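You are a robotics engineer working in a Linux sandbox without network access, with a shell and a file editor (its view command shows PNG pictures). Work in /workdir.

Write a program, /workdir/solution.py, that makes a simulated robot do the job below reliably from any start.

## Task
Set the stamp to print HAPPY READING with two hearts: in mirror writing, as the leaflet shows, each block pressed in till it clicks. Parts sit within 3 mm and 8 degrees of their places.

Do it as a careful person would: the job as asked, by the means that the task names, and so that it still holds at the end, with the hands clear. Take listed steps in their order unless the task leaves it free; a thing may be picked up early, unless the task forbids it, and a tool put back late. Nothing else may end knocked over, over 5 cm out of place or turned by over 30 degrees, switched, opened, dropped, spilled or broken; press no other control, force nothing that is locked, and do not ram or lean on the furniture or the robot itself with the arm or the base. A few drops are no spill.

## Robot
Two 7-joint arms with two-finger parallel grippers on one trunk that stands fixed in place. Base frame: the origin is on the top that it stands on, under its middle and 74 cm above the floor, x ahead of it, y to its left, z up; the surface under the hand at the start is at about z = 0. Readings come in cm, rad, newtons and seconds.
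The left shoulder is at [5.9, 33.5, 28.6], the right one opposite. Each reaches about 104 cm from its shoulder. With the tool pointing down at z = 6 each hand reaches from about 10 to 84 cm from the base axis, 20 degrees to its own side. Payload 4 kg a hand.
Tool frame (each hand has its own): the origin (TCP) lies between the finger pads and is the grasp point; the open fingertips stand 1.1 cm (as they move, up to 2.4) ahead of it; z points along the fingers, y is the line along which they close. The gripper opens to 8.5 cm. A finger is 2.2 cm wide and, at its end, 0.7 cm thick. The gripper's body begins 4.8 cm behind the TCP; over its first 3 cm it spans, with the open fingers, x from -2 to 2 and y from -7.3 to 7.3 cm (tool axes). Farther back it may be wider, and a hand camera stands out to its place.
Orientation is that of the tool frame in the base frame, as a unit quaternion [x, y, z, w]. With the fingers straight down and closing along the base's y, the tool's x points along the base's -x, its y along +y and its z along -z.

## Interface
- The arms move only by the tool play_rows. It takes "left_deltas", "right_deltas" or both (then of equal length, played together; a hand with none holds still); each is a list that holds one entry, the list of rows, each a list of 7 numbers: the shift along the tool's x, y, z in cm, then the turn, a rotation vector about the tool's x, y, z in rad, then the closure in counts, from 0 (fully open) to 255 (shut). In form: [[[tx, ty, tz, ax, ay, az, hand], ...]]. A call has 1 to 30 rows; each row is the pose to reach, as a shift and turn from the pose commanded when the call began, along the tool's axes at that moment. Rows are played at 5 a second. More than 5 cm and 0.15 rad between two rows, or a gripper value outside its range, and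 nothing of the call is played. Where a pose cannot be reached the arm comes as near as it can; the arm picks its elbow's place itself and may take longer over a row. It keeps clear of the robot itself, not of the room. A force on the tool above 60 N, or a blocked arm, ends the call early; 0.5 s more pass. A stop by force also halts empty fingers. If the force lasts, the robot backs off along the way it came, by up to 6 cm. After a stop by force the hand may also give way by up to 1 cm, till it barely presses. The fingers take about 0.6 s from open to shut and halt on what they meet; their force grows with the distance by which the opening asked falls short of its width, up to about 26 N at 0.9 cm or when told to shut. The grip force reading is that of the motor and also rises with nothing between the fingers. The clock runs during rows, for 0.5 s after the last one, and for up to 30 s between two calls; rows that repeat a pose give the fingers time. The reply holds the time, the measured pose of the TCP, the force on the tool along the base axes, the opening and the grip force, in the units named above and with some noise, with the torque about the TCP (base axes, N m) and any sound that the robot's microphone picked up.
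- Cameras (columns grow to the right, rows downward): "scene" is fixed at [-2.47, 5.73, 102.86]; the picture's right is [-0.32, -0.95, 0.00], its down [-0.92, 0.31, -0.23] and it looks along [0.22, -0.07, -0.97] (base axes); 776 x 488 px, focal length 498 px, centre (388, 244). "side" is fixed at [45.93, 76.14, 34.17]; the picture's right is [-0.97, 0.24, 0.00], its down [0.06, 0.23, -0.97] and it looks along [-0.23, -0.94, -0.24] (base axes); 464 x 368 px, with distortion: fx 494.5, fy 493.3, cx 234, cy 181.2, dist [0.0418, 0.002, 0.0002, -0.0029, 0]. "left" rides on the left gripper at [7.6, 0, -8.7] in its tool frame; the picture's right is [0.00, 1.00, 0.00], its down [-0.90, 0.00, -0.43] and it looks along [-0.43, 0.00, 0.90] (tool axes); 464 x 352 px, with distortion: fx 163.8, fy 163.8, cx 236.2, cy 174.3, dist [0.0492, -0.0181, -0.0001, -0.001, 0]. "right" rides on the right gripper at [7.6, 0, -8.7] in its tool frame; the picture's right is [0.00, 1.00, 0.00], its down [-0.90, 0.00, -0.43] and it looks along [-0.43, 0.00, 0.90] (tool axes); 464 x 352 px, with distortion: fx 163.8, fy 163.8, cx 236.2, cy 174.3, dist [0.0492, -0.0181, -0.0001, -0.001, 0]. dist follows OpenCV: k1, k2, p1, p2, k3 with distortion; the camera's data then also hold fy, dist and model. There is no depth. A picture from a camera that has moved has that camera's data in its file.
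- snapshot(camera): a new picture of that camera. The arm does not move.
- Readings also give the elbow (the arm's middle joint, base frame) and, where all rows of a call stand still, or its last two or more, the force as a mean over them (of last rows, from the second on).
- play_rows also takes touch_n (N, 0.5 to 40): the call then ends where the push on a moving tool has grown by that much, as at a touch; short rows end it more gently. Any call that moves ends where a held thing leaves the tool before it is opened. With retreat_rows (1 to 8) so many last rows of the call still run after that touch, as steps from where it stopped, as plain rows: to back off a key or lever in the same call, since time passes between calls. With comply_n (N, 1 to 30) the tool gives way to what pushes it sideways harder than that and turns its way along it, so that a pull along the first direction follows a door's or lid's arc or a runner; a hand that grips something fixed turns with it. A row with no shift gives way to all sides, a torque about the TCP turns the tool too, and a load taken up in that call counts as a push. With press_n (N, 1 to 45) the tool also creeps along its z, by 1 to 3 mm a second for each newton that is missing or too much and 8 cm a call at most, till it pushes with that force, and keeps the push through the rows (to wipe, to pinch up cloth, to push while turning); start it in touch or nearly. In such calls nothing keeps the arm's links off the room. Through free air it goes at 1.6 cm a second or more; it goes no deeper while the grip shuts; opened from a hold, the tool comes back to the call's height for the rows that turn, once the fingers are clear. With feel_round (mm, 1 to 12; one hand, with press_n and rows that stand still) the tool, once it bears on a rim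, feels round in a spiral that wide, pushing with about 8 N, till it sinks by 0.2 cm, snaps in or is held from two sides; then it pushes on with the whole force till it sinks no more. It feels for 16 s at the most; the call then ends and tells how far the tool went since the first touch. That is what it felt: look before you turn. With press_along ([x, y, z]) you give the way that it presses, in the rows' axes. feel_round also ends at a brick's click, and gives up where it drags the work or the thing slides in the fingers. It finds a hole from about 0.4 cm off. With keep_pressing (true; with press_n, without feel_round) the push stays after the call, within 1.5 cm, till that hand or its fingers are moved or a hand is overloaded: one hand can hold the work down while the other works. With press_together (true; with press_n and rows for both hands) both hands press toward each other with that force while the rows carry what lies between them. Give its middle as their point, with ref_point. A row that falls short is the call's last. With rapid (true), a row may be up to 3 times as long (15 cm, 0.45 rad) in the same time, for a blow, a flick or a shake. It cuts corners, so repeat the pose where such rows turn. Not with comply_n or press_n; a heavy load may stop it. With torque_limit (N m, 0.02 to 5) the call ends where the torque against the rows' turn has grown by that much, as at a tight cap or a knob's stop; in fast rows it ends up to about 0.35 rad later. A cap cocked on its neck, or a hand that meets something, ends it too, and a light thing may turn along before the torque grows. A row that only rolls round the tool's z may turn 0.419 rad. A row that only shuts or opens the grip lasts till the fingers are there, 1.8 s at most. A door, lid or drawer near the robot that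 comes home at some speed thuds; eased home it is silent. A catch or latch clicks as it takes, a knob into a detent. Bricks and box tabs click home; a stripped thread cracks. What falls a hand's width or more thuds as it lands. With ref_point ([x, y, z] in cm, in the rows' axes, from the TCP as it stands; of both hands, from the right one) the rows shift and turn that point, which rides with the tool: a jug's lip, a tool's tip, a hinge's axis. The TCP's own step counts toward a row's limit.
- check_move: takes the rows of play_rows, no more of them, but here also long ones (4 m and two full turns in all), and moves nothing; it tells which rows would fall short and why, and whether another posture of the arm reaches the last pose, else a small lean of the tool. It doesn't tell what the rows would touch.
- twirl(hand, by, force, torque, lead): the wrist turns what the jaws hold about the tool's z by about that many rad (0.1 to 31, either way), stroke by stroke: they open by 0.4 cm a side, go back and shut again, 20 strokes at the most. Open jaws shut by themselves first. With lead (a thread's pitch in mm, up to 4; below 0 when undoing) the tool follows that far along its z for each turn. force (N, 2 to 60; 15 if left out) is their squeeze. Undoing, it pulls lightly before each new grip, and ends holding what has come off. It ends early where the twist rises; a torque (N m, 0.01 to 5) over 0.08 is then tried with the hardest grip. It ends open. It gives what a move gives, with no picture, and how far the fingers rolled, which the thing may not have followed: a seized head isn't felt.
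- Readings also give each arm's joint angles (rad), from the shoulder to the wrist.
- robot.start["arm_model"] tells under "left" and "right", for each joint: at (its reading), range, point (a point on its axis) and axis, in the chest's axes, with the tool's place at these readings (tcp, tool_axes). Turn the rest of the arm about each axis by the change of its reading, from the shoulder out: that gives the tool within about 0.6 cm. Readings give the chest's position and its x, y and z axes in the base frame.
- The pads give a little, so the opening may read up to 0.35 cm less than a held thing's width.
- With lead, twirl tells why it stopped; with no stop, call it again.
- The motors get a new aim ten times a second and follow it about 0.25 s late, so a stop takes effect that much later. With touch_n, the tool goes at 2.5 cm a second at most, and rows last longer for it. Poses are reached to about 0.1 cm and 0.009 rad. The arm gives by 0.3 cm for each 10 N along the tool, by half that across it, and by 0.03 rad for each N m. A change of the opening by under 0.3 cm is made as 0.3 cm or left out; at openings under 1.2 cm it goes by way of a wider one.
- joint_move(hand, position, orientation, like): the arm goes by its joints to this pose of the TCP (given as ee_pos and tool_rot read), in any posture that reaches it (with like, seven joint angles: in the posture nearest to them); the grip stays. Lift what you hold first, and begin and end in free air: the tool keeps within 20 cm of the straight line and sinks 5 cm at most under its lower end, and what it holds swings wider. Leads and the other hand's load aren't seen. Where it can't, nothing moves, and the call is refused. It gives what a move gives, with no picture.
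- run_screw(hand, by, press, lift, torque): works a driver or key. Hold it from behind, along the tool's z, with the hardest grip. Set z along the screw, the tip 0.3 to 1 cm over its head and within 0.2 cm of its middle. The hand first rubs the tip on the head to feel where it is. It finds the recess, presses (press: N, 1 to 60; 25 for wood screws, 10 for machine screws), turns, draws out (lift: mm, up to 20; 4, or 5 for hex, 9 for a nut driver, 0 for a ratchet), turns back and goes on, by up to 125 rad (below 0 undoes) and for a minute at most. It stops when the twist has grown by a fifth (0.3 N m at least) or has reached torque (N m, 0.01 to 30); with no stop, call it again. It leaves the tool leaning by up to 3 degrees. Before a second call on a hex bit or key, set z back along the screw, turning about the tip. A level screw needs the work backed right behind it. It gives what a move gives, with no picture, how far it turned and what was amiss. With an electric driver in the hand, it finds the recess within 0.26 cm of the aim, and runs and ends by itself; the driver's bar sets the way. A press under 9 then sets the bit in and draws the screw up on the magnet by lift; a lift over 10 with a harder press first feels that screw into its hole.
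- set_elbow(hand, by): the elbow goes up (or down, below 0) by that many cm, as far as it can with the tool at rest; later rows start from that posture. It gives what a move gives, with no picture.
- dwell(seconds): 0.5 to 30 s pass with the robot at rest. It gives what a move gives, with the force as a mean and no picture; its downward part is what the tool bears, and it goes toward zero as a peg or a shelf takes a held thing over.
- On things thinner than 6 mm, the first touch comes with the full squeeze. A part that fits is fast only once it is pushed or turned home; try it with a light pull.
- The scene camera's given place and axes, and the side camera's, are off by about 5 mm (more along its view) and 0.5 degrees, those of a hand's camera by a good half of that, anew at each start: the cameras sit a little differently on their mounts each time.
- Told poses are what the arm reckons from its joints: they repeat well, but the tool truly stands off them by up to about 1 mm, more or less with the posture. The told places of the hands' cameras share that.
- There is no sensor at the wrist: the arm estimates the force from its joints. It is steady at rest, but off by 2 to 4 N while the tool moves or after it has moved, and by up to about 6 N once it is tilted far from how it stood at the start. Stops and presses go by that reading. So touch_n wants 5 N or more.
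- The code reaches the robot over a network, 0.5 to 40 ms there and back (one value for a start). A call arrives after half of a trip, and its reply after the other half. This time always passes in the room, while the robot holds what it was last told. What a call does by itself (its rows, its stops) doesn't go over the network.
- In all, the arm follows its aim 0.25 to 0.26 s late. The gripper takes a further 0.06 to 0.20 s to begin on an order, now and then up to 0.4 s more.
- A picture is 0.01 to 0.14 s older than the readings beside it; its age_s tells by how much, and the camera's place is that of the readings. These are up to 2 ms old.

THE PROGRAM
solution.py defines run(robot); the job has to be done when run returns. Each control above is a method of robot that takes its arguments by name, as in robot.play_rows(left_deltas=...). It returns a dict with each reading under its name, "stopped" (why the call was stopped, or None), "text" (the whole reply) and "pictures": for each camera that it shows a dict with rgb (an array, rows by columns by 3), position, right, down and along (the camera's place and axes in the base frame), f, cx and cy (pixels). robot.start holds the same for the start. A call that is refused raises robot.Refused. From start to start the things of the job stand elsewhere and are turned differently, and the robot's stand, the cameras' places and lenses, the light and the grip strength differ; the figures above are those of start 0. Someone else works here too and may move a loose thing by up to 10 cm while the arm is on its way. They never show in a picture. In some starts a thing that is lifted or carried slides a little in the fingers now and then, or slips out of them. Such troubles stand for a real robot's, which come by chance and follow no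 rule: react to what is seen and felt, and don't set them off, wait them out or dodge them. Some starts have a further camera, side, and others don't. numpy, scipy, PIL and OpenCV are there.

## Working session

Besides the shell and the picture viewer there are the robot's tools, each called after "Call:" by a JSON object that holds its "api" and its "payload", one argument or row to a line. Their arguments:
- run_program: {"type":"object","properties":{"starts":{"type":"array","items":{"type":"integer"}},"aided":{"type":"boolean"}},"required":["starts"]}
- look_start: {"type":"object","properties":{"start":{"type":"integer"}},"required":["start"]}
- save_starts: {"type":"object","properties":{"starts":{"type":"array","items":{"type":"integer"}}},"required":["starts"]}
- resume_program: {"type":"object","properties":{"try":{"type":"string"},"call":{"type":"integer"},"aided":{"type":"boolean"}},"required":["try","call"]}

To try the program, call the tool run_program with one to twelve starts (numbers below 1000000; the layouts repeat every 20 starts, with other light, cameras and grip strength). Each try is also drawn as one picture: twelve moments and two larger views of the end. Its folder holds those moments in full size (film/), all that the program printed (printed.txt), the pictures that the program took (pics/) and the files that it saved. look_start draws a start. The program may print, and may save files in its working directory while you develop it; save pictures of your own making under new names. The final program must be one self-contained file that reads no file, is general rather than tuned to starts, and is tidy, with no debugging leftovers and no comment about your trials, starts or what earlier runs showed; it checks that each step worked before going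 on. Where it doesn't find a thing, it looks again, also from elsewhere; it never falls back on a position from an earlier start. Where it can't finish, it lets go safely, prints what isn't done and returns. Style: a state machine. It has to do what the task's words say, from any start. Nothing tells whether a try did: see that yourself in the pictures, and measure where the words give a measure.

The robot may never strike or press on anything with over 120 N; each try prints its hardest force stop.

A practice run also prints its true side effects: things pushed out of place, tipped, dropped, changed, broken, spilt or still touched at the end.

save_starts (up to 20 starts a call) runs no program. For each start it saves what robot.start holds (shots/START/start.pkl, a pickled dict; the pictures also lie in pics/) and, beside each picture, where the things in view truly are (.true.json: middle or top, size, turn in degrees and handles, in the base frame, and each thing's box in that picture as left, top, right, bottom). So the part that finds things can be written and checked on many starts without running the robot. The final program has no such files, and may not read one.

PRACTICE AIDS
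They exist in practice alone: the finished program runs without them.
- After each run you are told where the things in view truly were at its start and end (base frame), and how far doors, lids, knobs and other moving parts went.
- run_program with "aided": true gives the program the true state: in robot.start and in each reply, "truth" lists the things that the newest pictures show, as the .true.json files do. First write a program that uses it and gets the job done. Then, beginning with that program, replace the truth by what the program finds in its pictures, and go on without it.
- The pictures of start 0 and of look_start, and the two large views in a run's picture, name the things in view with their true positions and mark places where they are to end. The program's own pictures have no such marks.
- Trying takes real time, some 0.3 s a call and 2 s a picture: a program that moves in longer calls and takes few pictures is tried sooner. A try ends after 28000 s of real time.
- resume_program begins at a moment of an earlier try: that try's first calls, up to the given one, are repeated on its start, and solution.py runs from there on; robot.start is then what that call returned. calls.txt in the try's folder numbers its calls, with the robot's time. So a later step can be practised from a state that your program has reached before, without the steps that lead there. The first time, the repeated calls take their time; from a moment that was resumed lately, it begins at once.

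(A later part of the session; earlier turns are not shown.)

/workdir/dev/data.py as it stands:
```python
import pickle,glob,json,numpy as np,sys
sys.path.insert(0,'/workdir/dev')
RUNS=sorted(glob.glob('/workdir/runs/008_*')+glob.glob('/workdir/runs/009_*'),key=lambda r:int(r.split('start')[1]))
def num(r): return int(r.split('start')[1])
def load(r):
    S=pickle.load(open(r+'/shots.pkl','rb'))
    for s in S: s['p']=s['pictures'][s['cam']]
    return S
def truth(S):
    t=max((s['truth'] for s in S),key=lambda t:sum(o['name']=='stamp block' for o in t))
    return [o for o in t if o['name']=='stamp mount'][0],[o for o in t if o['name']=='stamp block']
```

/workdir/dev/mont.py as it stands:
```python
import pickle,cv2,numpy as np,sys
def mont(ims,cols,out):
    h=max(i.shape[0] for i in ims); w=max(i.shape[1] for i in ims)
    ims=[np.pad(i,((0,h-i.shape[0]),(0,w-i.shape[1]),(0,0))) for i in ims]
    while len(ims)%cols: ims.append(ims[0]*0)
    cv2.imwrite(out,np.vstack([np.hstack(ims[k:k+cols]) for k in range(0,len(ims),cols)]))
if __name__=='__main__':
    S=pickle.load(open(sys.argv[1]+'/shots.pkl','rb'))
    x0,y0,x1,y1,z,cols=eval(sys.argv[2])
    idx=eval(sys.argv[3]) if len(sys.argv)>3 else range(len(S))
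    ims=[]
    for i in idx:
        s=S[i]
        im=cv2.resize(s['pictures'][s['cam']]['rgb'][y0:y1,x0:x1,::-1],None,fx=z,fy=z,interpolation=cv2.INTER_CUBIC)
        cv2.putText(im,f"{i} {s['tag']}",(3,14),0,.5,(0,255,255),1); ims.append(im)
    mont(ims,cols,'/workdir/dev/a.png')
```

```bash
cd /workdir && cat src/60_hand.py src/70_plan.py
```

```text
# ---------------------------------------------------------------- moving

CLEAR_HEIGHT = 6.0      # above the mount, its blocks and whatever lies about


class Mishap(Exception):
    """A step did not go as planned."""


class NoWay(Mishap):
    """The hand has not moved, because no free way was found."""


class Hand:
    """One arm with its gripper and camera: plans its ways and moves along them."""

    def __init__(self, name, robot, cell):
        self.name, self.robot, self.cell = name, robot, cell
        self.arm = Arm(robot.start["arm_model"][name], np.array(robot.start["chest position"]))
        self.other = None
        self.aim = self.pose             # the pose last commanded
        self.opening = FULLY_OPEN        # the opening last commanded
        self.load = None                 # the pose of the held block in the tool's frame
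        self.parking_spot = self.arm.shoulder + [27, 6 * np.sign(self.arm.shoulder[1]), 19]
        self.parking = self.arm.solve(frame(self.parking_spot, TOOL_DOWN)[None], np.zeros(1))[0][0]
        self.correction = np.eye(4)      # from the camera's told pose to its true one

    def reading(self, name):
        return np.array(self.cell.readings[f"{self.name}_{name}"], float)

    @property
    def pose(self):
        return frame(self.reading("ee_pos"), Rotation.from_quat(self.reading("tool_rot")).as_matrix())

    @property
    def joints(self):
        return self.reading("joint angles")

    @property
    def push(self):
        return self.reading("ft_force")[2]

    @property
    def width(self):
        return float(self.reading("width"))

    @property
    def parked(self):
        return length(self.pose[:3, 3] - self.parking_spot) < 3

    def load_boxes(self):
        return [] if self.load is None else moved_boxes(self.pose @ self.load, BLOCK_BOXES, 0.3)

    def view(self, picture):
        fingers = moved_boxes(self.pose, finger_boxes(self.width) + [PALM], 0.05)
        return View(picture, self.correction, fingers + TRUNK + self.arm.pedestal + self.other.arm.boxes(self.other.joints))

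    def snapshot(self):
        reply = self.robot.snapshot(camera=self.name)
        record(self, reply)  #DBG
        return self.view(self.cell.note(reply)["pictures"][self.name])

    def structure(self):
        """What the whole arm has to stay well clear of; the other arm parks before this one works."""
        other = self.other
        return TRUNK + self.cell.surroundings() + other.arm.boxes(other.joints if other.parked else other.parking)

    def skin(self, opening=None):
        if self.load is None:
            return gripper_skin(round(self.opening if opening is None else opening, 1))
        return np.vstack([gripper_skin(round(self.width, 1)), place(self.load, BLOCK_SKIN)])

    def room(self, poses, skin, things):
        """The clearance of the gripper at each pose: from the things, and less a margin from the structure."""
        points = place(poses, skin)
        return np.minimum(gap(points, things, 1.5), gap(points, self.structure() + self.arm.pedestal, 2.5) - 0.5).min(-1)

    def postures(self, sequences):
        """For each sequence of nearby poses, the best posture at its first and a cost, infinite if there is none."""
        count, steps = sequences.shape[:2]
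        twist = np.repeat(TWISTS, count * steps)
        joints, miss = self.arm.solve(np.tile(sequences.reshape(-1, 4, 4), (len(TWISTS), 1, 1)), twist)
        slack, room = self.arm.slack(joints), self.arm.link_gap(joints, self.structure() + [TABLE])
        cost = (np.abs(twist) + 6 * np.maximum(0, 0.25 - slack) + 0.4 * np.maximum(0, 4 - room)
                + 4 * np.maximum(0, 0.55 - joints[:, 3]) + 5 * np.maximum(0, 0.3 - np.abs(joints[:, 5])))
        cost[(miss > 0.3) | (slack < 0.04) | (room < 1) | (joints[:, 3] < 0.3)] = np.inf
        joints = joints.reshape(len(TWISTS), count, steps, 7)
        cost = cost.reshape(len(TWISTS), count, steps).max(2)
        cost[np.ptp(joints, axis=2).max(-1) > 0.9] = np.inf
        best = cost.argmin(0), np.arange(count)
        return joints[best][:, 0], cost[best]

    def rows(self, poses):
        closure = float(np.clip(255 * (1 - self.opening / FULLY_OPEN), 0, 255))
        return {f"{self.name}_deltas": [[[*map(float, row), closure] for row in difference(self.aim, poses)]]}

    def play(self, poses, pressing=False, **options):
        """Go through the poses. Unless it is pressing, the hand has to arrive."""
        for first in range(0, len(poses), 30):
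            batch = poses[first:first + 30]
            reply = self.cell.note(self.robot.play_rows(**self.rows(batch), **options))
            self.aim = batch[-1]
            shift, turn = np.split(difference(self.aim, self.pose), 2)
            if reply["stopped"] or not pressing and (length(shift) > 0.45 or length(turn) > 0.05):
                self.aim = self.pose
                raise Mishap(f"the {self.name} hand did not arrive: {reply['stopped'] or 'it fell short'}")

    def move(self, *poses, step=4.5, pressing=False):
        way = [straight(start, end, step) for start, end in zip((self.aim,) + poses, poses)]
        self.play(np.concatenate(way), pressing)

    def resume(self):
        """In free air, take up the measured pose where the commanded one has been lost track of."""
        if apart(self.aim, self.pose) > 0.15:
            self.aim = self.pose

    def touch(self, goal, force):
        """Go straight toward the goal till the push grows by this much. Gives how far short it stopped."""
        reply = self.cell.note(self.robot.play_rows(**self.rows(straight(self.aim, goal, 0.5)), touch_n=force))
        self.aim = self.pose if reply["stopped"] else goal
        return apart(self.pose, goal)

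    def steer(self, goal):
        """A small step to the goal that makes up for what the hand is off its aim."""
        self.play((goal @ inverse(self.pose) @ self.aim)[None])

    def press(self, limit):
        """Push down step by step till it clicks or the push has grown to the limit, then ease off."""
        rest, clicks = self.push, self.cell.clicks
        try:
            for _ in range(16):
                if self.cell.clicks > clicks or self.push - rest > limit:
                    break
                self.move(shifted(self.aim, -0.3 * Z), step=0.16, pressing=True)
                log('  press z %.2f push %.1f' % (self.pose[2, 3], self.push - rest), self.cell.clicks - clicks)  #DBG
        finally:
            self.move(shifted(self.aim, (self.pose[2, 3] - self.aim[2, 3]) * Z), step=0.6, pressing=True)

    def feel_round(self):
        """Bear lightly on a rim and feel round for the hole."""
        self.cell.note(self.robot.play_rows(**self.rows(self.aim[None].repeat(5, 0)), press_n=10, feel_round=3))
        log('  feel', self.cell.readings['text'][:300])  #DBG
        self.aim = self.pose

    def set_opening(self, opening):
        self.opening = opening
        self.play(self.aim[None].repeat(2, 0), pressing=True)

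    def let_go(self):
        self.load = None
        self.set_opening(min(FULLY_OPEN, max(self.width, BLOCK[0]) + 0.8))

    def withdraw(self):
        """Back away from the things: empty fingers along their length, a held block straight up."""
        self.resume()
        depth = CLEAR_HEIGHT - place(self.pose, self.skin())[:, 2].min()
        if depth > 0.2:
            away = Z if self.load is not None else -self.pose[:3, 2]
            self.move(shifted(self.aim, min(depth, 4.5) * away), step=2.0, pressing=True)

    def can_reach(self, *poses):
        return "every row is in reach" in self.robot.check_move(**self.rows(np.array(poses)))["text"]

    def sweep(self, start, end):
        """Postures on the joints' straight way, about a row apart."""
        fine = start + np.linspace(0, 1, 60)[:, None] * (end - start)
        poses = self.arm.forward(fine)[0]
        steps = difference(poses[:-1], poses[1:])
        rows = np.cumsum(np.r_[0, np.maximum(length(steps[:, :3]) / 4.2, length(steps[:, 3:]) / 0.135) + 1e-6])
        share = np.interp(np.linspace(0, rows[-1], int(rows[-1]) + 2), rows, np.linspace(0, 1, 60))
        return start + share[:, None] * (end - start)

    def posture_is_fine(self, joints, slack):
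        room = self.arm.link_gap(joints, self.structure() + [TABLE])
        return self.arm.slack(joints).min() > slack and room.min() > 0.5

    def ways(self, goal, posture, skin):
        """Ways to try: the poses above either end, and the postures to pass between them."""
        ends = np.array([self.aim, goal])
        lowest = place(ends, skin)[..., 2].min(1)
        for detour, height in itertools.product((False, True), CLEAR_HEIGHT + np.array([0, 3, 7, 12, 19])):
            tops = shifted(ends, Z * np.maximum(0, height - lowest)[:, None])
            climbed = [self.arm.follow(joints, straight(end, top, 2.0))
                       for joints, end, top in zip((self.joints, posture), ends, tops)]
            stations = [climbed[0][-1], climbed[1][-1]]
            if detour:
                front = np.sign(self.arm.axes[0, 2]) * np.sign(-self.arm.shoulder[1]) * 0.5
                stations.insert(1, np.array([front, 0.15, 0, 1.9, 0, 1.1, (stations[0][6] + stations[1][6]) / 2]))
            if self.posture_is_fine(np.vstack(climbed), 0.0):
                yield tops, stations

    def travel(self, goal, posture, opening=None, then=()):
        """Go to the goal through free air, in a posture that also suits the poses to follow."""
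        self.resume()
        skin, things = self.skin(opening), self.cell.things()
        needed = min(0.7, self.room(np.array([self.aim, goal]), skin, things).min() - 0.05)
        slack = min(0.08, self.arm.slack(self.joints) - 0.01)

        def free(poses):
            return self.room(poses, skin, things).min() > needed

        for tops, stations in self.ways(goal, posture, skin):
            joints = np.vstack([stations[:1]] + [self.sweep(*pair)[1:] for pair in zip(stations, stations[1:])])
            swung = self.arm.forward(joints)[0]
            lowest = place(swung, skin)[..., 2].min(1)
            even = np.linspace(lowest[0], lowest[-1], len(lowest)) if len(stations) == 2 else np.maximum(lowest, CLEAR_HEIGHT)
            corners = np.concatenate([[self.aim, tops[0]], shifted(swung, Z * (even - lowest)[:, None])[1:-1], [tops[1], goal]])
            way = np.concatenate([straight(start, end, 4.8, 0.148) for start, end in zip(corners, corners[1:])
                                  if np.abs(difference(start, end)).max() > 1e-6] + [[goal]])
            foreseen = self.arm.follow(self.joints, np.concatenate([way, np.reshape(then, (-1, 4, 4))]))
            by_rows = (self.posture_is_fine(foreseen, slack) and np.abs(foreseen[len(way) - 1] - posture)[1:6].max() < 0.9
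                       and np.abs(np.diff(foreseen, axis=0)).max(initial=0) < 0.5 and free(way))
            if by_rows or (lowest.min() > CLEAR_HEIGHT - 0.7 and self.posture_is_fine(joints, 0.0) and free(swung)):
                break
        else:
            raise NoWay(f"the {self.name} hand has no free way")
        self.opening = self.opening if opening is None else opening
        if by_rows:
            self.play(np.concatenate([way, [goal]]))
            return
        self.move(tops[0])
        for joints in stations[1:]:
            self.swing(joints)
        self.move(goal, goal)

    def swing(self, joints):
        """Go to a posture by the joints."""
        pose = self.arm.forward(joints[None])[0][0]
        try:
            reply = self.cell.note(self.robot.joint_move(
                hand=self.name, position=pose[:3, 3].tolist(), like=joints.tolist(),
                orientation=Rotation.from_matrix(pose[:3, :3]).as_quat().tolist()))
        except self.robot.Refused as refusal:
            raise Mishap(f"the {self.name} arm cannot swing there: {refusal}") from None
        self.aim = self.pose if reply["stopped"] else pose
        if reply["stopped"]:
            raise Mishap(f"the {self.name} arm was stopped: {reply['stopped']}")

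    def effort(self, postures):
        """Roughly the seconds that it takes to get to each posture."""
        return (np.abs(postures - self.joints) * [2.5, 2.5, 1, 2, 1.5, 1.5, 1.4]).max(-1)

    def park(self):
        """Wait high above the arm's own side, out of the other's way."""
        if not self.parked:
            poses = frame(self.parking_spot, spin(Z, np.radians(np.arange(0, 360, 20))) @ TOOL_DOWN)
            postures, cost = self.postures(poses[:, None])
            best = np.argmin(cost + self.effort(postures) + 0.5 * np.abs(postures[:, 6]))
            self.travel(poses[best], postures[best])

    def viewpoints(self, point, height, earlier=()):
        """Poses from which the camera sees the point from about this height, the best first, with costs."""
        options = list(itertools.product(np.radians(np.arange(0, 360, 30)), np.radians([0, 25, -25, 45]), (7.0, 3.0)))
        yaw, tilt, ahead = np.array(options).T
        rotations = spin(Z, yaw) @ TOOL_DOWN @ spin(Y, tilt)
        poses = frame(point, rotations) @ frame(-np.c_[ahead, 0 * ahead, 0 * ahead + height + CAMERA_SPOT[2]])
        postures, cost = self.postures(poses[:, None])
        cost += 2.5 * np.abs(tilt) + 0.1 * (7 - ahead) + 0.3 * self.effort(postures)
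        cost[self.room(poses, self.skin(FULLY_OPEN), self.cell.things()) < 1.0] = np.inf
        eyes = place(poses, CAMERA_SPOT[None])[:, 0]
        cost[hidden(point, eyes, moved_boxes(np.eye(4), TRUNK + self.arm.pedestal + self.other.arm.pedestal, -0.3))] = np.inf
        for eye in earlier:
            cost += 4 * np.exp(-(length(eyes - eye) / (0.45 * height)) ** 2)
        return [(cost[k], poses[k], postures[k]) for k in np.argsort(cost) if np.isfinite(cost[k])]


# ---------------------------------------------------------------- choosing a grip and a place

WOOD_MIDDLE = WOOD[0].pose[:3, 3]
APPROACH = 4.5
STEEPEST = np.cos(np.radians(62))

Grip = namedtuple("Grip", "tool axis width opening angle cost")     # the tool's pose in the block's frame
Plan = namedtuple("Plan", "cost hand grip posture in_seat rest")    # it ends in the seat or else put to rest


def possible_grips():
    """All ways to take a block by two of its wooden sides, the firmest being the cheapest."""
    grips = []
    for quarter, angle, depth, shift in itertools.product(range(4), range(-165, 181, 15), (-0.1, 0.25, 0.6),
                                                          (0, 0.25, -0.25, 0.6, -0.6, 1.2, -1.2)):
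        rotation = spin(Z, quarter * np.pi / 2) @ TOOL_DOWN @ spin(Y, np.radians(angle))
        axis, width = (X, BLOCK[0]) if quarter % 2 else (Y, BLOCK[1])
        side = grid(steps(1.0, 0.1), steps(0.6, 0.1)).reshape(-1, 2) @ [np.cross(axis, Z), Z] @ rotation
        area = 0.01 * ((np.abs(side[:, 0] - shift) < 1.1) & (side[:, 2] < depth)).sum()
        if area > 0.6:
            tool = frame(WOOD_MIDDLE, rotation) @ frame((shift, 0, depth - fingertip(width)))
            cost = 2.5 / area + 0.6 * abs(shift)
            grips += [Grip(tool, axis, width, width + 1.9, angle, cost), Grip(tool, axis, width, width + 0.8, angle, cost + 1)]
    return grips


GRIPS = possible_grips()
GRIP_TOOLS = np.array([grip.tool for grip in GRIPS])


def backed_off(poses):
    return poses @ frame(-APPROACH * Z)


def clearance(hand, poses, grip, things, opening):
    """The least room around the fingers while they come, shut or open, and go, at each pose."""
    tries = ((poses, grip.width), (poses, opening), (poses @ frame(-1.5 * Z), opening), (backed_off(poses), opening))
    return np.min([hand.room(pose, gripper_skin(round(width, 1)), things) for pose, width in tries], 0)


def workable_grips(hand, block, upright_only):
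    """The grips by which this hand can take the block where it lies, with their costs and postures."""
    tools = block.pose @ GRIP_TOOLS
    usable = (-tools[:, 2, 2] > STEEPEST) & (np.abs(tools[:, 2, 1]) < 0.5)
    things = [box for box in hand.cell.things(block) if gap(block.pose[None, :3, 3], [box], 20)[0] < 18]
    kinds = {}
    for k in np.flatnonzero(usable):
        if not upright_only or (GRIPS[k].angle == 0 and GRIPS[k].axis is Y):
            kinds.setdefault((*tools[k, :3, :3].round(3).ravel(), GRIPS[k].opening), []).append(k)
    options = []
    for members in kinds.values():
        poses, grip = tools[members], GRIPS[members[0]]
        postures, reach = hand.postures(np.array([[backed_off(poses[0]), poses[0], shifted(poses[0], APPROACH * Z)]]))
        if np.isfinite(reach[0]):
            room = clearance(hand, poses, grip, things, grip.opening)
            cost = reach[0] + 0.25 * hand.effort(postures[0]) + 3 * (1 + poses[0, 2, 2]) + 5 * np.maximum(0, 0.5 - room)
            for failed in hand.cell.failed_tools:
                cost += 4 * (np.abs(difference(failed, poses)) < [0.5, 0.5, 0.5, 0.1, 0.1, 0.1]).all(1)
            options += [(cost[n] + GRIPS[k].cost, GRIPS[k], postures[0]) for n, k in enumerate(members) if room[n] > 0.17]
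    return sorted(options, key=lambda option: option[0])


def hover_above(tool):
    return shifted(tool, (CLEAR_HEIGHT - MOUNT_TOP + PEG[2]) * Z)


def plan_setting(hand, block, slot):
    """The best way for this hand to take an upright block straight to its socket."""
    cell, plans = hand.cell, []
    options = workable_grips(hand, block, True)
    for turn in (0, np.pi)[:1 + (block.label in REVERSIBLE)] if options else ():
        in_seat = level(0, 0, 0, turn)
        tools = np.array([cell.seat(slot) @ in_seat @ grip.tool for _, grip, _ in options])
        postures, reach = hand.postures(np.stack([hover_above(tools), tools], 1))
        for (cost, grip, posture), tool, goal_posture, goal_cost in zip(options, tools, postures, reach):
            room = clearance(hand, tool[None], grip, cell.things(block), grip.width + 0.8)[0]
            if np.isfinite(goal_cost) and room > 0.05:
                cost += goal_cost + 0.2 * np.abs(goal_posture - posture).max() + 6 * max(0, 0.3 - room)
                plans.append(Plan(cost, hand, grip, posture, in_seat, None))
    return min(plans, key=lambda plan: plan.cost, default=None)


def free_spots(cell, block, count=5):
    """Some places on the mat with much room around them, within easy reach of both arms."""
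    spots = place(cell.mat, grid(steps(28, 2), np.arange(-12, 8, 2.0), [0]).reshape(-1, 3))
    room = gap(spots + Z, cell.things(block)[2:], 9.0)
    worth = room - 0.12 * np.abs(spots[:, 1]) - 0.3 * np.maximum(0, 26 - spots[:, 0]) - 100 * (room < 3.5)
    chosen = []
    for _ in range(count):
        chosen.append(spots[worth.argmax()])
        worth -= 20 * (length(spots - chosen[-1]) < 9)
    return np.array(chosen)


def plan_putting(hand, grip, rotation, spots, posture, block=None):
    """The cost, the block's pose and the arm's posture for the best way to put a block down turned like this."""
    yaws = spin(Z, np.radians(np.arange(0, 360, 30)))
    goals = np.concatenate([resting(yaws @ rotation, spot) for spot in spots])
    tools, things = goals @ grip.tool, hand.cell.things(block)
    postures, cost = hand.postures(np.stack([shifted(tools, APPROACH * Z), tools, backed_off(tools)], 1))
    room = np.minimum(clearance(hand, tools, grip, things[2:], grip.width + 0.8),
                      gap(place(goals, BLOCK_SKIN), things[2:]).min(1))
    cost += 0.4 * np.abs(postures - posture).max(1) + 2 * np.maximum(0, 1.5 - room) + np.repeat(range(len(spots)), len(yaws)) / 4
    cost[room < 0.6] = np.inf
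    return cost.min(), goals[cost.argmin()], postures[cost.argmin()]


def rest_options(grip):
    """How a block in this grip can be put down: the quarter turns that it is then from upright, and its rotation."""
    for quarters in (0, 1, -1, 2):
        rotation = spin(grip.axis, quarters * np.pi / 2)
        tool = resting(rotation, np.zeros(3)) @ grip.tool
        if -tool[2, 2] > STEEPEST and place(tool, gripper_skin(round(grip.width, 1)))[:, 2].min() > 0.2:
            yield abs(quarters), rotation, tool


def plan_staging(hand, block):
    """The best way for this hand to move a block to a free place, as near to upright as it can."""
    moves, spots = [], free_spots(hand.cell, block)
    for cost, grip, posture in workable_grips(hand, block, False):
        moves += [(cost + 12 * quarters + 3 * (1 + tool[2, 2]), grip, posture, rotation)
                  for quarters, rotation, tool in rest_options(grip)]
    tried, plans = set(), []
    for cost, grip, posture, rotation in sorted(moves, key=lambda move: move[0]):
        kind = tuple((rotation @ grip.tool[:3, :3]).round(2).ravel())
        if kind not in tried and len(plans) < 3:
            tried.add(kind)
            goal_cost = plan_putting(hand, grip, rotation, spots, posture, block)[0]
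            if np.isfinite(goal_cost):
                plans.append(Plan(cost + goal_cost + 10, hand, grip, posture, None, rotation))
    return min(plans, key=lambda plan: plan.cost, default=None)
```

```bash
cd /workdir && cat src/80_job.py; cat dev/lib.py dev/build.py
```

```text
# ---------------------------------------------------------------- the job

MOST_MISHAPS = 60
MOST_TRIES = 14          # for one socket


class Job:
    """The state machine. Each state is a method that returns the next; a mishap leads to recover."""

    def __init__(self, robot):
        self.robot, self.cell = robot, Cell(robot.start)
        CELL.append(self.cell)  #DBG
        self.hands = [Hand(name, robot, self.cell) for name in ("left", "right")]
        self.hands[0].other, self.hands[1].other = self.hands[::-1]
        self.hand = self.hands[0]
        self.uncalibrated = list(self.hands)
        self.mount_is_lost = False
        self.slot = self.block = self.plan = None
        self.views = []                  # of the block that is being taken
        self.search_eyes = []            # where the camera has searched from
        self.searches, self.tries, self.regrips = Counter(), Counter(), Counter()     # by socket
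        self.clicks = 0                  # heard before the block went in
        self.unpressed = set()           # sockets whose block has not clicked

    def run(self):
        state, mishaps = self.locate, 0
        while state is not None:
            log(state.__name__, self.hand.name, self.slot)  #DBG
            try:
                state = state()
            except (Mishap, self.robot.Refused) as mishap:
                print(f"{state.__name__}: {mishap}")
                log('MISHAP', mishap)  #DBG
                mishaps += 1
                state = self.recover if mishaps < MOST_MISHAPS else None
        self.finish()

    # ------------------------------------------------------------ looking

    def use(self, hand):
        self.hand = hand.other
        hand.other.park()
        self.hand = hand

    def see(self):
        """Take a picture with the working hand and note what it shows."""
        view, held = self.hand.snapshot(), self.hand.load_boxes()
        if self.cell.shows_mount(view, held) or self.mount_is_lost:
            self.mount_is_lost = self.cell.track_mount(view, held) is None
            if self.mount_is_lost: log('  MOUNT LOST')  #DBG
        return view, self.cell.observe(view, held)

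    def look(self, point, height, earlier=(), hands=None):
        """See the point from above, with the hand that gets there best."""
        options = [(cost + 1.5 * (hand is not self.hand), hand, pose, posture)
                   for hand in hands or self.hands for cost, pose, posture in hand.viewpoints(point, height, earlier)[:3]]
        for _, hand, pose, posture in sorted(options, key=lambda option: option[0]):
            self.use(hand)
            try:
                hand.travel(pose, posture, FULLY_OPEN if hand.load is None else None)
            except NoWay:
                continue
            return self.see()
        raise Mishap("no hand can look there")

    def scene_view(self, picture):
        return View(picture, blinds=TRUNK + [box for hand in self.hands for box in hand.arm.boxes(hand.joints)])

    def locate(self):
        """Find the mat and the mount roughly; failing that, look again from higher up."""
        pictures = self.robot.start["pictures"]
        for _ in range(3):
            views = [self.scene_view(pictures["scene"])] + [hand.view(pictures[hand.name]) for hand in self.hands]
            if self.cell.find_mat(views, 0.05):
                self.cell.mount = self.cell.spot_mount(views)
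            if self.cell.mount is not None:
                self.cell.forget_search()
                return self.calibrate
            for hand in self.hands:
                hand.move(nudged(hand.aim, [-3, 3 * np.sign(hand.arm.shoulder[1]), 4, 0, 0, 0.2]))
            pictures = {name: self.robot.snapshot(camera=name)["pictures"][name] for name in ("scene", "left", "right")}
        print("The mat and the mount were not found.")
        return None

    def calibrate(self):
        """Learn how a hand's camera sits on it, from the mount seen with the wrist turned three ways."""
        hand, cell, views, marks = self.uncalibrated[0], self.cell, [], []
        self.use(hand)
        for roll in np.array([1.7, 0, -1.7]) * np.sign(hand.joints[6] + 1e-9):
            poses = frame(cell.mount[:3, 3] + 6.5 * Z, spin(Z, np.radians(np.arange(0, 360, 15))) @ TOOL_DOWN) @ frame(-2.5 * X)
            postures, cost = hand.postures(poses[:, None])
            best = np.argmin(cost + 3 * np.abs(postures[:, 6] - roll))
            if np.isinf(cost[best]):
                poses = shifted(poses, 6 * (poses[0, :3, 3] - hand.arm.shoulder) * [1, 1, 0] / 20)
                postures, cost = hand.postures(poses[:, None])
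                best = np.argmin(cost + 3 * np.abs(postures[:, 6] - roll))
            hand.travel(poses[best], postures[best], FULLY_OPEN)
            views.append(hand.snapshot())
            marks.append(cell.track_mount(views[-1], doubt=6))
            self.mount_is_lost = marks[-1] is None
            if self.mount_is_lost:
                raise Mishap("the mount is not where it was seen")
        correction, mount, miss = calibrate(views, marks, level(*cell.mount[:2, 3], MOUNT_TOP, yaw_of(cell.mount)))
        log('  calibration', difference(np.eye(4), correction)[:3], '%.2f' % miss)  #DBG
        if miss > 0.4:
            raise Mishap("the views of the mount do not agree")
        hand.correction, cell.mount = correction, mount
        self.uncalibrated.remove(hand)
        for view in views:
            view.pose = view.told @ correction
        cell.find_mat(views)
        for view in views:
            cell.observe(view)
        return self.choose

    def find_mount(self):
        """Look for the mount from several sides, and with the scene camera."""
        eyes = []
        for height in (24, 28, 20, 30):
            view, _ = self.look(self.cell.mount[:3, 3], height, eyes, [self.hand])
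            if not self.mount_is_lost:
                return self.choose if self.hand.load is None else self.carry
            eyes.append(view.eye)
            guess = self.cell.spot_mount([view, self.scene_view(self.robot.snapshot(camera="scene")["pictures"]["scene"])])
            self.cell.mount = self.cell.mount if guess is None else guess
        raise Mishap("the mount was not found")

    def search(self):
        """Look at a part of the top that has not been seen lately, near where the wanted block was last."""
        cell = self.cell
        if not len(cell.unseen) or (self.searches[self.slot] == 0 and self.search_eyes):
            cell.forget_search()
        self.searches[self.slot] += 1
        clue = cell.last_seen.get(TEXT[self.slot]) if cell.seated or self.tries else None
        worth = (length(cell.unseen[:, None] - cell.unseen) < 12).sum(1) - 0.2 * length(cell.unseen - self.hand.pose[:3, 3])
        worth -= 0.5 * length(cell.unseen - cell.mat[:3, 3] + 8 * X) if clue is None else 2 * length(cell.unseen - clue)
        point = cell.unseen[worth.argmax()]
        cell.unseen = cell.unseen[length(cell.unseen - point) > 5]
        view, _ = self.look(point, 23, self.search_eyes)
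        self.search_eyes.append(view.eye)
        cell.find_mat([view])
        log('  search', point, len(cell.loose), ''.join(b.label or '?' for b in cell.loose))  #DBG
        return self.choose

    # ------------------------------------------------------------ taking a block

    def choose(self):
        """Decide on the next socket, and on the block to handle for it."""
        cell = self.cell
        if self.mount_is_lost:
            return self.find_mount
        if self.uncalibrated:
            return self.calibrate
        open_slots = [slot for slot in range(len(TEXT))
                      if slot not in cell.seated and self.tries[slot] < MOST_TRIES and self.searches[slot] < 45]
        if not open_slots:
            return self.review
        self.slot = open_slots[0]
        if len(cell.loose) + len(cell.seated) < len(TEXT) and len(self.search_eyes) < 8 and not self.tries:
            return self.search
        on_mount = [block for block in cell.loose if within(cell.mount, MOUNT, block.pose[:3, 3], 0.3)]
        wanted = [block for block in cell.loose if block.label == TEXT[self.slot]]
        unread = [block for block in cell.loose if block.label is None]
        if not (on_mount or wanted or unread):
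            return self.search
        self.block = min(on_mount or wanted or unread, key=lambda block: apart(block.pose, cell.mount)
                         + 30 * sum(apart(block.pose, tool) < 4 for tool in cell.failed_tools))
        return self.inspect

    def best_plan(self, block):
        """Straight to the socket if the block is the wanted one and can go there, or else to a free place."""
        for wanted in (True, False):
            if wanted and block.label != TEXT[self.slot]:
                continue
            plans = [plan_setting(hand, block, self.slot) if wanted else plan_staging(hand, block) for hand in self.hands]
            if any(plans):
                return min(filter(None, plans), key=lambda plan: plan.cost + 1.5 * (plan.hand is not self.hand))
        return None

    def spot_block(self, view, seen):
        """Take the block that the picture shows at the chosen one's place as the chosen one."""
        point = self.block.pose[:3, 3]
        there = [block for block in seen if in_line(view, block.pose[:3, 3], point, 2.2)]
        block = min(there, key=lambda block: length(view.at_height(block.pose[:3, 3], point[2]) - point), default=None)
        self.cell.replace(self.cell.nearest(point if block is None else block.pose[:3, 3], 1.4), block)
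        self.block = block
        return block is not None

    def others(self, rounding):
        return self.cell.stamp(rounding) + [box for block in self.cell.loose if block is not self.block
                                            for box in block_boxes(block, rounding)]

    def update_block(self, block):
        self.cell.replace(self.block, block)
        self.block = block

    def inspect(self):
        """Look at the chosen block from straight above, from more sides if its face is not up, and plan."""
        cell, self.views = self.cell, []
        plan = self.best_plan(self.block) if self.block.label else None
        hands = [plan.hand] if plan else None
        for _ in range(3):
            view, seen = self.look(self.block.pose[:3, 3], 15, [view.eye for view in self.views], hands)
            self.views.append(view)
            if not self.spot_block(view, seen):
                print("A block is not where it was seen.")
                self.searches[self.slot] += self.searches[self.slot] > 0
                return self.choose
            if self.block.label:
                break
            if len(self.views) > 1:
                point = self.block.pose[:3, 3]
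                support = cell.support(point)
                body = fit_body(self.views, point * [1, 1, 0] + support * Z, self.others(0.15), support > MAT[2])
                log('  body %.2f tilt %.0f' % (body.match, np.degrees(np.arccos(np.clip(body.pose[2, 2], -1, 1)))), body.pose[:3, 3])  #DBG
                if body.match > (0.88 if len(self.views) < 3 else 0.7):
                    self.update_block(body)
                    break
        else:
            self.update_block(None)
            raise Mishap("what looked like a block is none")
        log('  block', self.block.label, '%.2f' % self.block.match, self.block.pose[:3, 3])  #DBG
        if self.block.label not in (None, TEXT[self.slot]) and not within(cell.mount, MOUNT, self.block.pose[:3, 3], 0.3):
            return self.choose
        return self.decide

    def decide(self):
        """Plan the grip; where there is none, clear the nearest neighbour away first."""
        self.tries[self.slot] += 1
        self.plan = self.best_plan(self.block)
        if self.plan is not None:
            log('  plan', self.plan.hand.name, 'cost %.1f' % self.plan.cost, 'set' if self.plan.rest is None else 'stage', 'angle', self.plan.grip.angle, 'open %.1f' % self.plan.grip.opening)  #DBG
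            return self.approach
        self.cell.failed_tools.append(self.block.pose)
        raise Mishap("there is no way to take the block")

    def measure(self, view):
        """The chosen block's pose by the earlier pictures and this one."""
        block, views = self.block, self.views + [view]
        if block.label is None:
            support = self.cell.support(block.pose[:3, 3])
            return fit_body(views, block.pose[:3, 3] * [1, 1, 0] + support * Z, self.others(0.15), support > MAT[2])
        fits = [fit_face(views[-2:], standing_on(views[-2], block, support).pose, block.label, [0.3, 0.3, 0.1, 0, 0, 0.1])
                for support in SUPPORTS]
        return max(fits, key=lambda fit: fit.match)

    def approach(self):
        """Go to just short of the block, and see that it still lies as planned with room around it."""
        hand, grip, planned = self.plan.hand, self.plan.grip, self.block
        self.use(hand)
        tool = planned.pose @ grip.tool
        self.cell.failed_tools.append(tool)
        hand.travel(backed_off(tool), self.plan.posture, grip.opening, [tool, shifted(tool, APPROACH * Z)])
        view, seen = self.see()
        self.block = self.cell.nearest(planned.pose[:3, 3], 1.6)
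        self.update_block(planned)
        block = self.measure(view)
        shift, turn = np.split(difference(planned.pose, block.pose), 2)
        log('  near %.2f' % block.match, shift, turn, 'z %.2f' % block.pose[2, 3])  #DBG
        if block.match < (0.8 if block.label else 0.7):
            self.cell.failed_tools.pop()
            self.spot_block(view, seen)
            raise Mishap("the block does not lie as it did")
        if block.label or length(turn) < 0.2:
            self.update_block(block)
        tool = self.block.pose @ grip.tool
        if clearance(hand, tool[None], grip, self.cell.things(self.block), grip.opening)[0] < 0.05 or not hand.can_reach(tool):
            return self.decide
        return self.grasp

    def grasp(self):
        hand, grip, block = self.hand, self.plan.grip, self.block
        tool = block.pose @ grip.tool
        if apart(hand.aim, backed_off(tool)) > 0.2:
            hand.move(backed_off(tool))
        if hand.touch(tool, 12) > 0.35:
            raise Mishap("the fingers met something on their way")
        hand.set_opening(0.0)
        log('  width %.2f' % hand.width, 'off', difference(tool, hand.pose))  #DBG
        if abs(hand.width - BLOCK[:2].mean()) > 0.4:
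            raise Mishap("the fingers did not close on the block")
        hand.load = frame((inverse(hand.pose) @ block.pose)[:3, 3] * [1, 0, 1], grip.tool[:3, :3].T)
        self.cell.replace(block)
        self.cell.failed_tools.pop()
        hand.move(shifted(hand.aim, 2.5 * Z))
        return self.carry

    # ------------------------------------------------------------ putting it down or in

    def check_hold(self):
        if self.hand.width < 1.5:
            raise Mishap("the block slipped out")

    def carry(self):
        """Bring the held block to above its socket."""
        hand = self.hand
        self.check_hold()
        if self.plan.in_seat is None:
            return self.put_down
        tool = self.seated_tool()
        postures, cost = hand.postures(np.array([[hover_above(tool), tool]]))
        if np.isinf(cost[0]):
            return self.put_down
        hand.travel(hover_above(tool), postures[0], then=[tool])
        return self.align

    def put_down(self):
        """Put the held block on a free place of the mat."""
        hand, grip, cell = self.hand, self.plan.grip, self.cell
        self.check_hold()
        rest = np.eye(3) if self.plan.rest is None else self.plan.rest
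        self.plan = self.plan._replace(in_seat=None)
        cost, goal, posture = plan_putting(hand, grip, rest, free_spots(cell, None), hand.joints)
        if np.isinf(cost):
            raise Mishap("there is no place to put the block")
        tool = goal @ inverse(hand.load)
        hand.travel(shifted(tool, APPROACH * Z), posture, then=[tool, backed_off(tool)])
        self.see()
        if self.mount_is_lost:
            return self.find_mount
        if hand.room(tool[None], hand.skin(), cell.things()[2:])[0] < 0.4:
            raise Mishap("the place for the block is taken")
        short = hand.touch(tool, 6)
        log('  put', goal[:3, 3], 'short %.2f' % short, 'push %.1f' % hand.push)  #DBG
        if short > 0.9:
            raise Mishap("the block met something on its way down")
        self.check_hold()
        hand.let_go()
        hand.move(backed_off(hand.aim))
        self.block = Reading(0, None, frame(goal[:3, 3]))
        cell.replace(None, self.block)
        return self.inspect

    def seated_tool(self):
        return self.cell.seat(self.slot) @ self.plan.in_seat @ inverse(self.hand.load)

    def slip(self, view):
        """How far the picture shows the held block from where it was gripped."""
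        held = self.hand.pose @ self.hand.load
        reading = fit_face([view], held, self.block.label, [0.3, 0.3, 0, 0, 0, 0.1])
        shift = (reading.pose[:3, 3] - held[:3, 3]) @ self.hand.pose[:3, :3]
        log('  held %.2f' % reading.match, np.round(shift * 10, 2), 'mm', 'width %.2f' % self.hand.width)  #DBG
        return length(shift) if reading.match > 0.8 else np.inf

    def align(self):
        """See that neither the block nor the mount has moved, and bring the peg down to just above the socket."""
        hand, cell = self.hand, self.cell
        for lowered in (False, True):
            self.check_hold()
            view, planned = hand.snapshot(), self.seated_tool()
            self.mount_is_lost = cell.track_mount(view, hand.load_boxes()) is None
            tool = self.seated_tool()
            log('  mount', difference(planned, tool), self.mount_is_lost)  #DBG
            if self.mount_is_lost or np.abs(difference(planned, tool) * [1, 1, 1, 5, 5, 5]).max() > (0.2 if lowered else 0.6):
                raise Mishap("the mount has moved")
            if self.slip(view) > 0.12:
                self.plan = self.plan._replace(in_seat=None)
                raise Mishap("the block has slid in the fingers")
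            if not lowered:
                aside = -0.1 * cell.mount[:3, 0] * (self.slot - 1 in cell.seated and self.slot + 1 not in cell.seated)
                hand.steer(shifted(hover_above(tool), aside - 0.5 * Z))
                if hand.touch(shifted(hand.aim, (MOUNT_TOP + 1.0 - CLEAR_HEIGHT) * Z), 8) > 0.3:
                    raise Mishap("the block met something above its socket")
        return self.insert

    def insert(self):
        """Lower the peg into the socket and press till it clicks."""
        hand, tool = self.hand, self.seated_tool()
        self.clicks = self.cell.clicks
        for height in (0.3, 0.13):
            hand.steer(shifted(tool, (PEG[2] + height) * Z))
            log('  steer', difference(tool, hand.pose))  #DBG
        hand.move(shifted(hand.aim, -0.55 * Z), step=0.2, pressing=True)
        log('  enter', difference(tool, hand.pose), 'lag %.2f push %.1f' % (hand.pose[2, 3] - hand.aim[2, 3], hand.push))  #DBG
        if hand.pose[2, 3] - hand.aim[2, 3] > 0.2:
            hand.feel_round()
            if hand.pose[2, 3] - tool[2, 3] > PEG[2] - 0.25:
                self.plan = self.plan._replace(in_seat=None)
                raise Mishap("the peg did not find its socket")
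        self.cell.seated.add(self.slot)
        self.unpressed.add(self.slot)
        try:
            if self.cell.clicks == self.clicks:
                hand.press(17)
        finally:
            hand.let_go()
        hand.move(hover_above(tool))
        return self.confirm

    def confirm(self):
        """See that the block sits in its socket; if it has not clicked, it is to be pressed from above."""
        cell = self.cell
        if cell.clicks > self.clicks:
            self.unpressed.discard(self.slot)
        view, _ = self.see()
        if cell.read_seat(view, self.slot) < 0.8:
            view, _ = self.look(cell.seat(self.slot)[:3, 3], 15, hands=[self.hand])
            if cell.read_seat(view, self.slot) < 0.8:
                cell.seated.discard(self.slot)
                self.unpressed.discard(self.slot)
                cell.observe(view)
                raise Mishap("the block is not in its socket")
        return self.press_home if self.slot in self.unpressed else self.choose

    def press_home(self):
        """Press on the block's face with shut fingers."""
        hand, cell = self.hand, self.cell
        tools = cell.seat(self.slot) @ frame((BLOCK[2] / 2 + fingertip(0)) * Z, spin(Z, [0, np.pi]) @ TOOL_DOWN)
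        postures, cost = hand.postures(np.stack([shifted(tools, 2 * Z), tools], 1))
        best = np.argmin(cost + hand.effort(postures))
        hand.travel(shifted(tools[best], 2 * Z), postures[best], 0.0, [tools[best]])
        self.see()
        if self.mount_is_lost or apart(cell.seat(self.slot) @ frame((BLOCK[2] / 2 + fingertip(0)) * Z), tools[best]) > 0.3:
            raise Mishap("the mount has moved")
        hand.move(shifted(tools[best], 0.3 * Z))
        hand.press(47)
        self.unpressed.discard(self.slot)
        hand.opening = 3.0
        hand.move(shifted(tools[best], 2.5 * Z))
        return self.confirm

    # ------------------------------------------------------------ ending and recovering

    def review(self):
        """Read the whole stamp once more; a socket that does not show its block is done again."""
        cell, doubtful, eyes = self.cell, set(self.cell.seated), []
        for _ in range(3):
            if doubtful:
                view, _ = self.look(np.mean([cell.seat(slot)[:3, 3] for slot in doubtful], 0), 17, eyes)
                if self.mount_is_lost:
                    return self.find_mount
                doubtful = {slot for slot in doubtful if cell.read_seat(view, slot) < 0.8}
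                eyes.append(view.eye)
        cell.seated -= doubtful
        return self.choose if doubtful else None

    def recover(self):
        """Get clear of whatever the hand is at, and take up the job again."""
        hand, cell = self.hand, self.cell
        if cell.mount is None:
            return self.locate
        if hand.load is not None and hand.width < 1.5:
            cell.last_seen[TEXT[self.slot]] = hand.pose[:3, 3] * [1, 1, 0]
            self.searches[self.slot] = 0
            hand.load = None
        if hand.load is None and hand.opening == 0 and hand.width > 1:
            hand.let_go()
        hand.withdraw()
        if hand.load is not None:
            return self.find_mount if self.mount_is_lost else self.carry
        return self.confirm if self.slot in self.unpressed and not self.mount_is_lost else self.choose

    def finish(self):
        """Let go of anything still held, clear the hands away, and tell what is not done."""
        steps = [self.put_down] * (self.hand.load is not None) + [self.hand.withdraw, self.hand.park]
        for step in steps if self.cell.mount is not None else ():
            try:
                step()
            except (Mishap, self.robot.Refused) as mishap:
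                print(f"finish: {mishap}")
        missing = [f"{TEXT[slot]} (socket {slot + 1})" for slot in range(len(TEXT))
                   if slot not in self.cell.seated or slot in self.unpressed]
        print("Not done: " + ", ".join(missing) if missing else "The stamp is set.")


def run(robot):
    Job(robot).run()
import glob,sys,time
sys.path.insert(0,'/workdir/dev')
for _p in sorted(glob.glob('/workdir/src/*.py')): exec(compile(open(_p).read(),_p,'exec'))
from data import *
from mont import mont
np.set_printoptions(precision=3,suppress=True,linewidth=170)
def mkview(s,corr=np.eye(4)):
    return View(s['p'],corr,moved_boxes(s['pose'],finger_boxes(s["width"])+HOUSINGS[2:3],0.05) if 'pose' in s else ())
def tpose(o,z=None): return level(o['centre'][0],o['centre'][1],o['centre'][2] if z is None else z,np.radians(o['yaw']))
def bgr(v): return np.ascontiguousarray(v.rgb[:,:,::-1].astype(np.uint8))
import sys,glob
args=[a for a in sys.argv[1:] if a!='final']
text=''.join(open(p).read() for p in args or sorted(glob.glob('/workdir/src/*.py')))
if 'final' in sys.argv: text=''.join(l for l in text.splitlines(True) if '#DBG' not in l)
open('/workdir/solution.py','w').write(text)
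```

```bash
cd /workdir && head -120 runs/010_start11/log.txt; ls runs/010_start11 | head -30; cat dev/data.py dev/mont.py
```

```text
   0.0 locate left None
   0.0 calibrate left None
   7.2   shot 0
  10.6   shot 1
  14.0   shot 2
  14.0   calibration [-0.01  0.21 -0.07] 0.11
  14.0 choose left None
  14.0 calibrate left None
  25.4   shot 3
  29.2   shot 4
  32.6   shot 5
  32.6   calibration [ 0.07  0.12 -0.15] 0.09
  32.6 choose right None
  32.6 search right 0
  38.1   shot 6
  38.1   search [ 7.  -0.   1.8] 10 YDAP*IPH*N
  38.1 choose right 0
  38.1 search right 0
  42.0   shot 7
  42.0   search [ 13.  -27.    1.8] 12 YD*IPH*NPAGE
  42.0 choose right 0
  42.0 search right 0
  46.9   shot 8
  46.9   search [ 37.  -33.    1.8] 12 Y*IPHNPAGDE*
  46.9 choose right 0
  46.9 search right 0
  52.0   shot 9
  52.0   search [25.  -6.   1.8] 12 YPHNPAGEI**D
  52.0 choose right 0
  52.0 search right 0
  56.0   shot 10
  56.0   search [34.  21.   1.8] 14 PHNPAGEI**DARY
  56.0 choose right 0
  56.0 inspect right 0
  62.1   shot 11
  62.1   block * 0.97 [20.43 -5.73  2.05]
  62.1 decide right 0
  62.1   plan right cost 2.1 set angle 0 open 4.2
  62.1 approach right 0
  65.9   shot 12
  65.9   near 0.97 [ 0.   -0.01 -0.13] [ 0.    0.   -0.02] z 1.92
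  65.9 grasp right 0
  70.4   width 2.27 off [-0.03  0.03  0.01 -0.   -0.   -0.  ]
  71.1 carry right 0
  74.5 align right 0
  74.5   shot 13
  74.5   mount [ 0.05  0.02 -0.   -0.    0.    0.  ] False
  74.5   held 0.73 [-0.62  0.39  0.  ] mm width 2.27
  74.5 MISHAP the block has slid in the fingers
  74.5 recover right 0
  74.5 carry right 0
  74.5 put_down right 0
  77.3   shot 14
  80.2   put [38.   18.5   2.05] short 0.06 push -0.4
  82.0 inspect right 0
  83.4   shot 15
  83.4   MOUNT LOST
  83.4   block * 0.99 [38.08 18.54  2.05]
  83.4 decide right 0
  83.4   plan right cost 1.7 set angle 0 open 4.2
  83.4 approach right 0
  87.1   shot 16
  87.1   MOUNT LOST
  87.1   near 0.96 [-0.   -0.02  0.12] [ 0.    0.   -0.01] z 2.17
  87.1 grasp right 0
  91.9   width 2.33 off [-0.02 -0.02  0.01  0.    0.    0.  ]
  92.6 carry right 0
  95.3 align right 0
  95.3   shot 17
  95.3   mount [-0.02 -0.   -0.01 -0.    0.    0.  ] False
  95.3   held 0.74 [0.04 0.33 0.  ] mm width 2.33
  95.3 MISHAP the block has slid in the fingers
  95.3 recover right 0
  95.3 carry right 0
  95.3 put_down right 0
  98.2   shot 18
 101.0   put [38.   18.5   2.05] short 0.12 push 1.3
 103.6 inspect right 0
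 105.8   shot 19
 105.8   MOUNT LOST
 105.8   block * 0.99 [38.04 18.45  2.05]
 105.8 decide right 0
 105.8   plan right cost 1.7 set angle 0 open 4.2
 105.8 approach right 0
 109.4   shot 20
 109.4   MOUNT LOST
 109.4   near 0.95 [ 0.   -0.02 -0.01] [0. 0. 0.] z 2.04
 109.4 grasp right 0
 114.7   width 2.27 off [ 0.03  0.06  0.04 -0.   -0.01  0.01]
 115.4 carry right 0
 118.1 align right 0
 118.1   shot 21
 118.1   mount [ 0.01  0.01  0.   -0.   -0.   -0.  ] False
 118.1   held 0.73 [-0.23  0.34  0.  ] mm width 2.27
 118.1 MISHAP the block has slid in the fingers
 118.1 recover right 0
 118.1 carry right 0
 118.1 put_down right 0
 121.0   shot 22
 123.8   put [38.   18.5   2.05] short 0.06 push 0.5
 125.8 inspect right 0
 127.2   shot 23
 127.2   MOUNT LOST
 127.2   block * 0.99 [38.11 18.44  2.05]
 127.2 decide right 0
 127.2   plan right cost 1.7 set angle 0 open 4.2
 127.2 approach right 0
 130.9   shot 24
 130.9   MOUNT LOST
 130.9   near 0.95 [-0.01 -0.03  0.05] [ 0.    0.   -0.01] z 2.10
 130.9 grasp right 0
 135.6   width 2.27 off [ 0.06  0.08  0.06 -0.   -0.    0.  ]
 136.3 carry right 0
 139.1 align right 0
 139.1   shot 25
 139.1   mount [-0.02 -0.01 -0.   -0.    0.   -0.  ] False
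 139.1   held 0.72 [-0.01  0.38 -0.  ] mm width 2.27
 139.1 MISHAP the block has slid in the fingers
 139.1 recover right 0
 139.1 carry right 0
calls.txt
film
film.png
log.txt
pics
printed.txt
s000.pkl
s000.png
s001.pkl
s001.png
s002.pkl
s002.png
s003.pkl
s003.png
s004.pkl
s004.png
s005.pkl
s005.png
s006.pkl
s006.png
s007.pkl
s007.png
s008.pkl
s008.png
s009.pkl
s009.png
s010.pkl
s010.png
s011.pkl
s011.png
import pickle,glob,json,numpy as np,sys
sys.path.insert(0,'/workdir/dev')
RUNS=sorted(glob.glob('/workdir/runs/008_*')+glob.glob('/workdir/runs/009_*'),key=lambda r:int(r.split('start')[1]))
def num(r): return int(r.split('start')[1])
def load(r):
    S=pickle.load(open(r+'/shots.pkl','rb'))
    for s in S: s['p']=s['pictures'][s['cam']]
    return S
def truth(S):
    t=max((s['truth'] for s in S),key=lambda t:sum(o['name']=='stamp block' for o in t))
    return [o for o in t if o['name']=='stamp mount'][0],[o for o in t if o['name']=='stamp block']
import pickle,cv2,numpy as np,sys
def mont(ims,cols,out):
    h=max(i.shape[0] for i in ims); w=max(i.shape[1] for i in ims)
    ims=[np.pad(i,((0,h-i.shape[0]),(0,w-i.shape[1]),(0,0))) for i in ims]
    while len(ims)%cols: ims.append(ims[0]*0)
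    cv2.imwrite(out,np.vstack([np.hstack(ims[k:k+cols]) for k in range(0,len(ims),cols)]))
if __name__=='__main__':
    S=pickle.load(open(sys.argv[1]+'/shots.pkl','rb'))
    x0,y0,x1,y1,z,cols=eval(sys.argv[2])
    idx=eval(sys.argv[3]) if len(sys.argv)>3 else range(len(S))
    ims=[]
    for i in idx:
        s=S[i]
        im=cv2.resize(s['pictures'][s['cam']]['rgb'][y0:y1,x0:x1,::-1],None,fx=z,fy=z,interpolation=cv2.INTER_CUBIC)
        cv2.putText(im,f"{i} {s['tag']}",(3,14),0,.5,(0,255,255),1); ims.append(im)
    mont(ims,cols,'/workdir/dev/a.png')
```

```bash
cd /workdir && cat > /tmp/v.py <<'E'
import cv2,sys
ims=[cv2.imread(p) for p in sys.argv[1:]]
cv2.imwrite('/workdir/dev/a.png',cv2.hconcat([cv2.resize(i,None,fx=2,fy=2,interpolation=cv2.INTER_CUBIC) for i in ims]))
E
python3 /tmp/v.py runs/010_start11/s013.png
```

```text
(no output)
```

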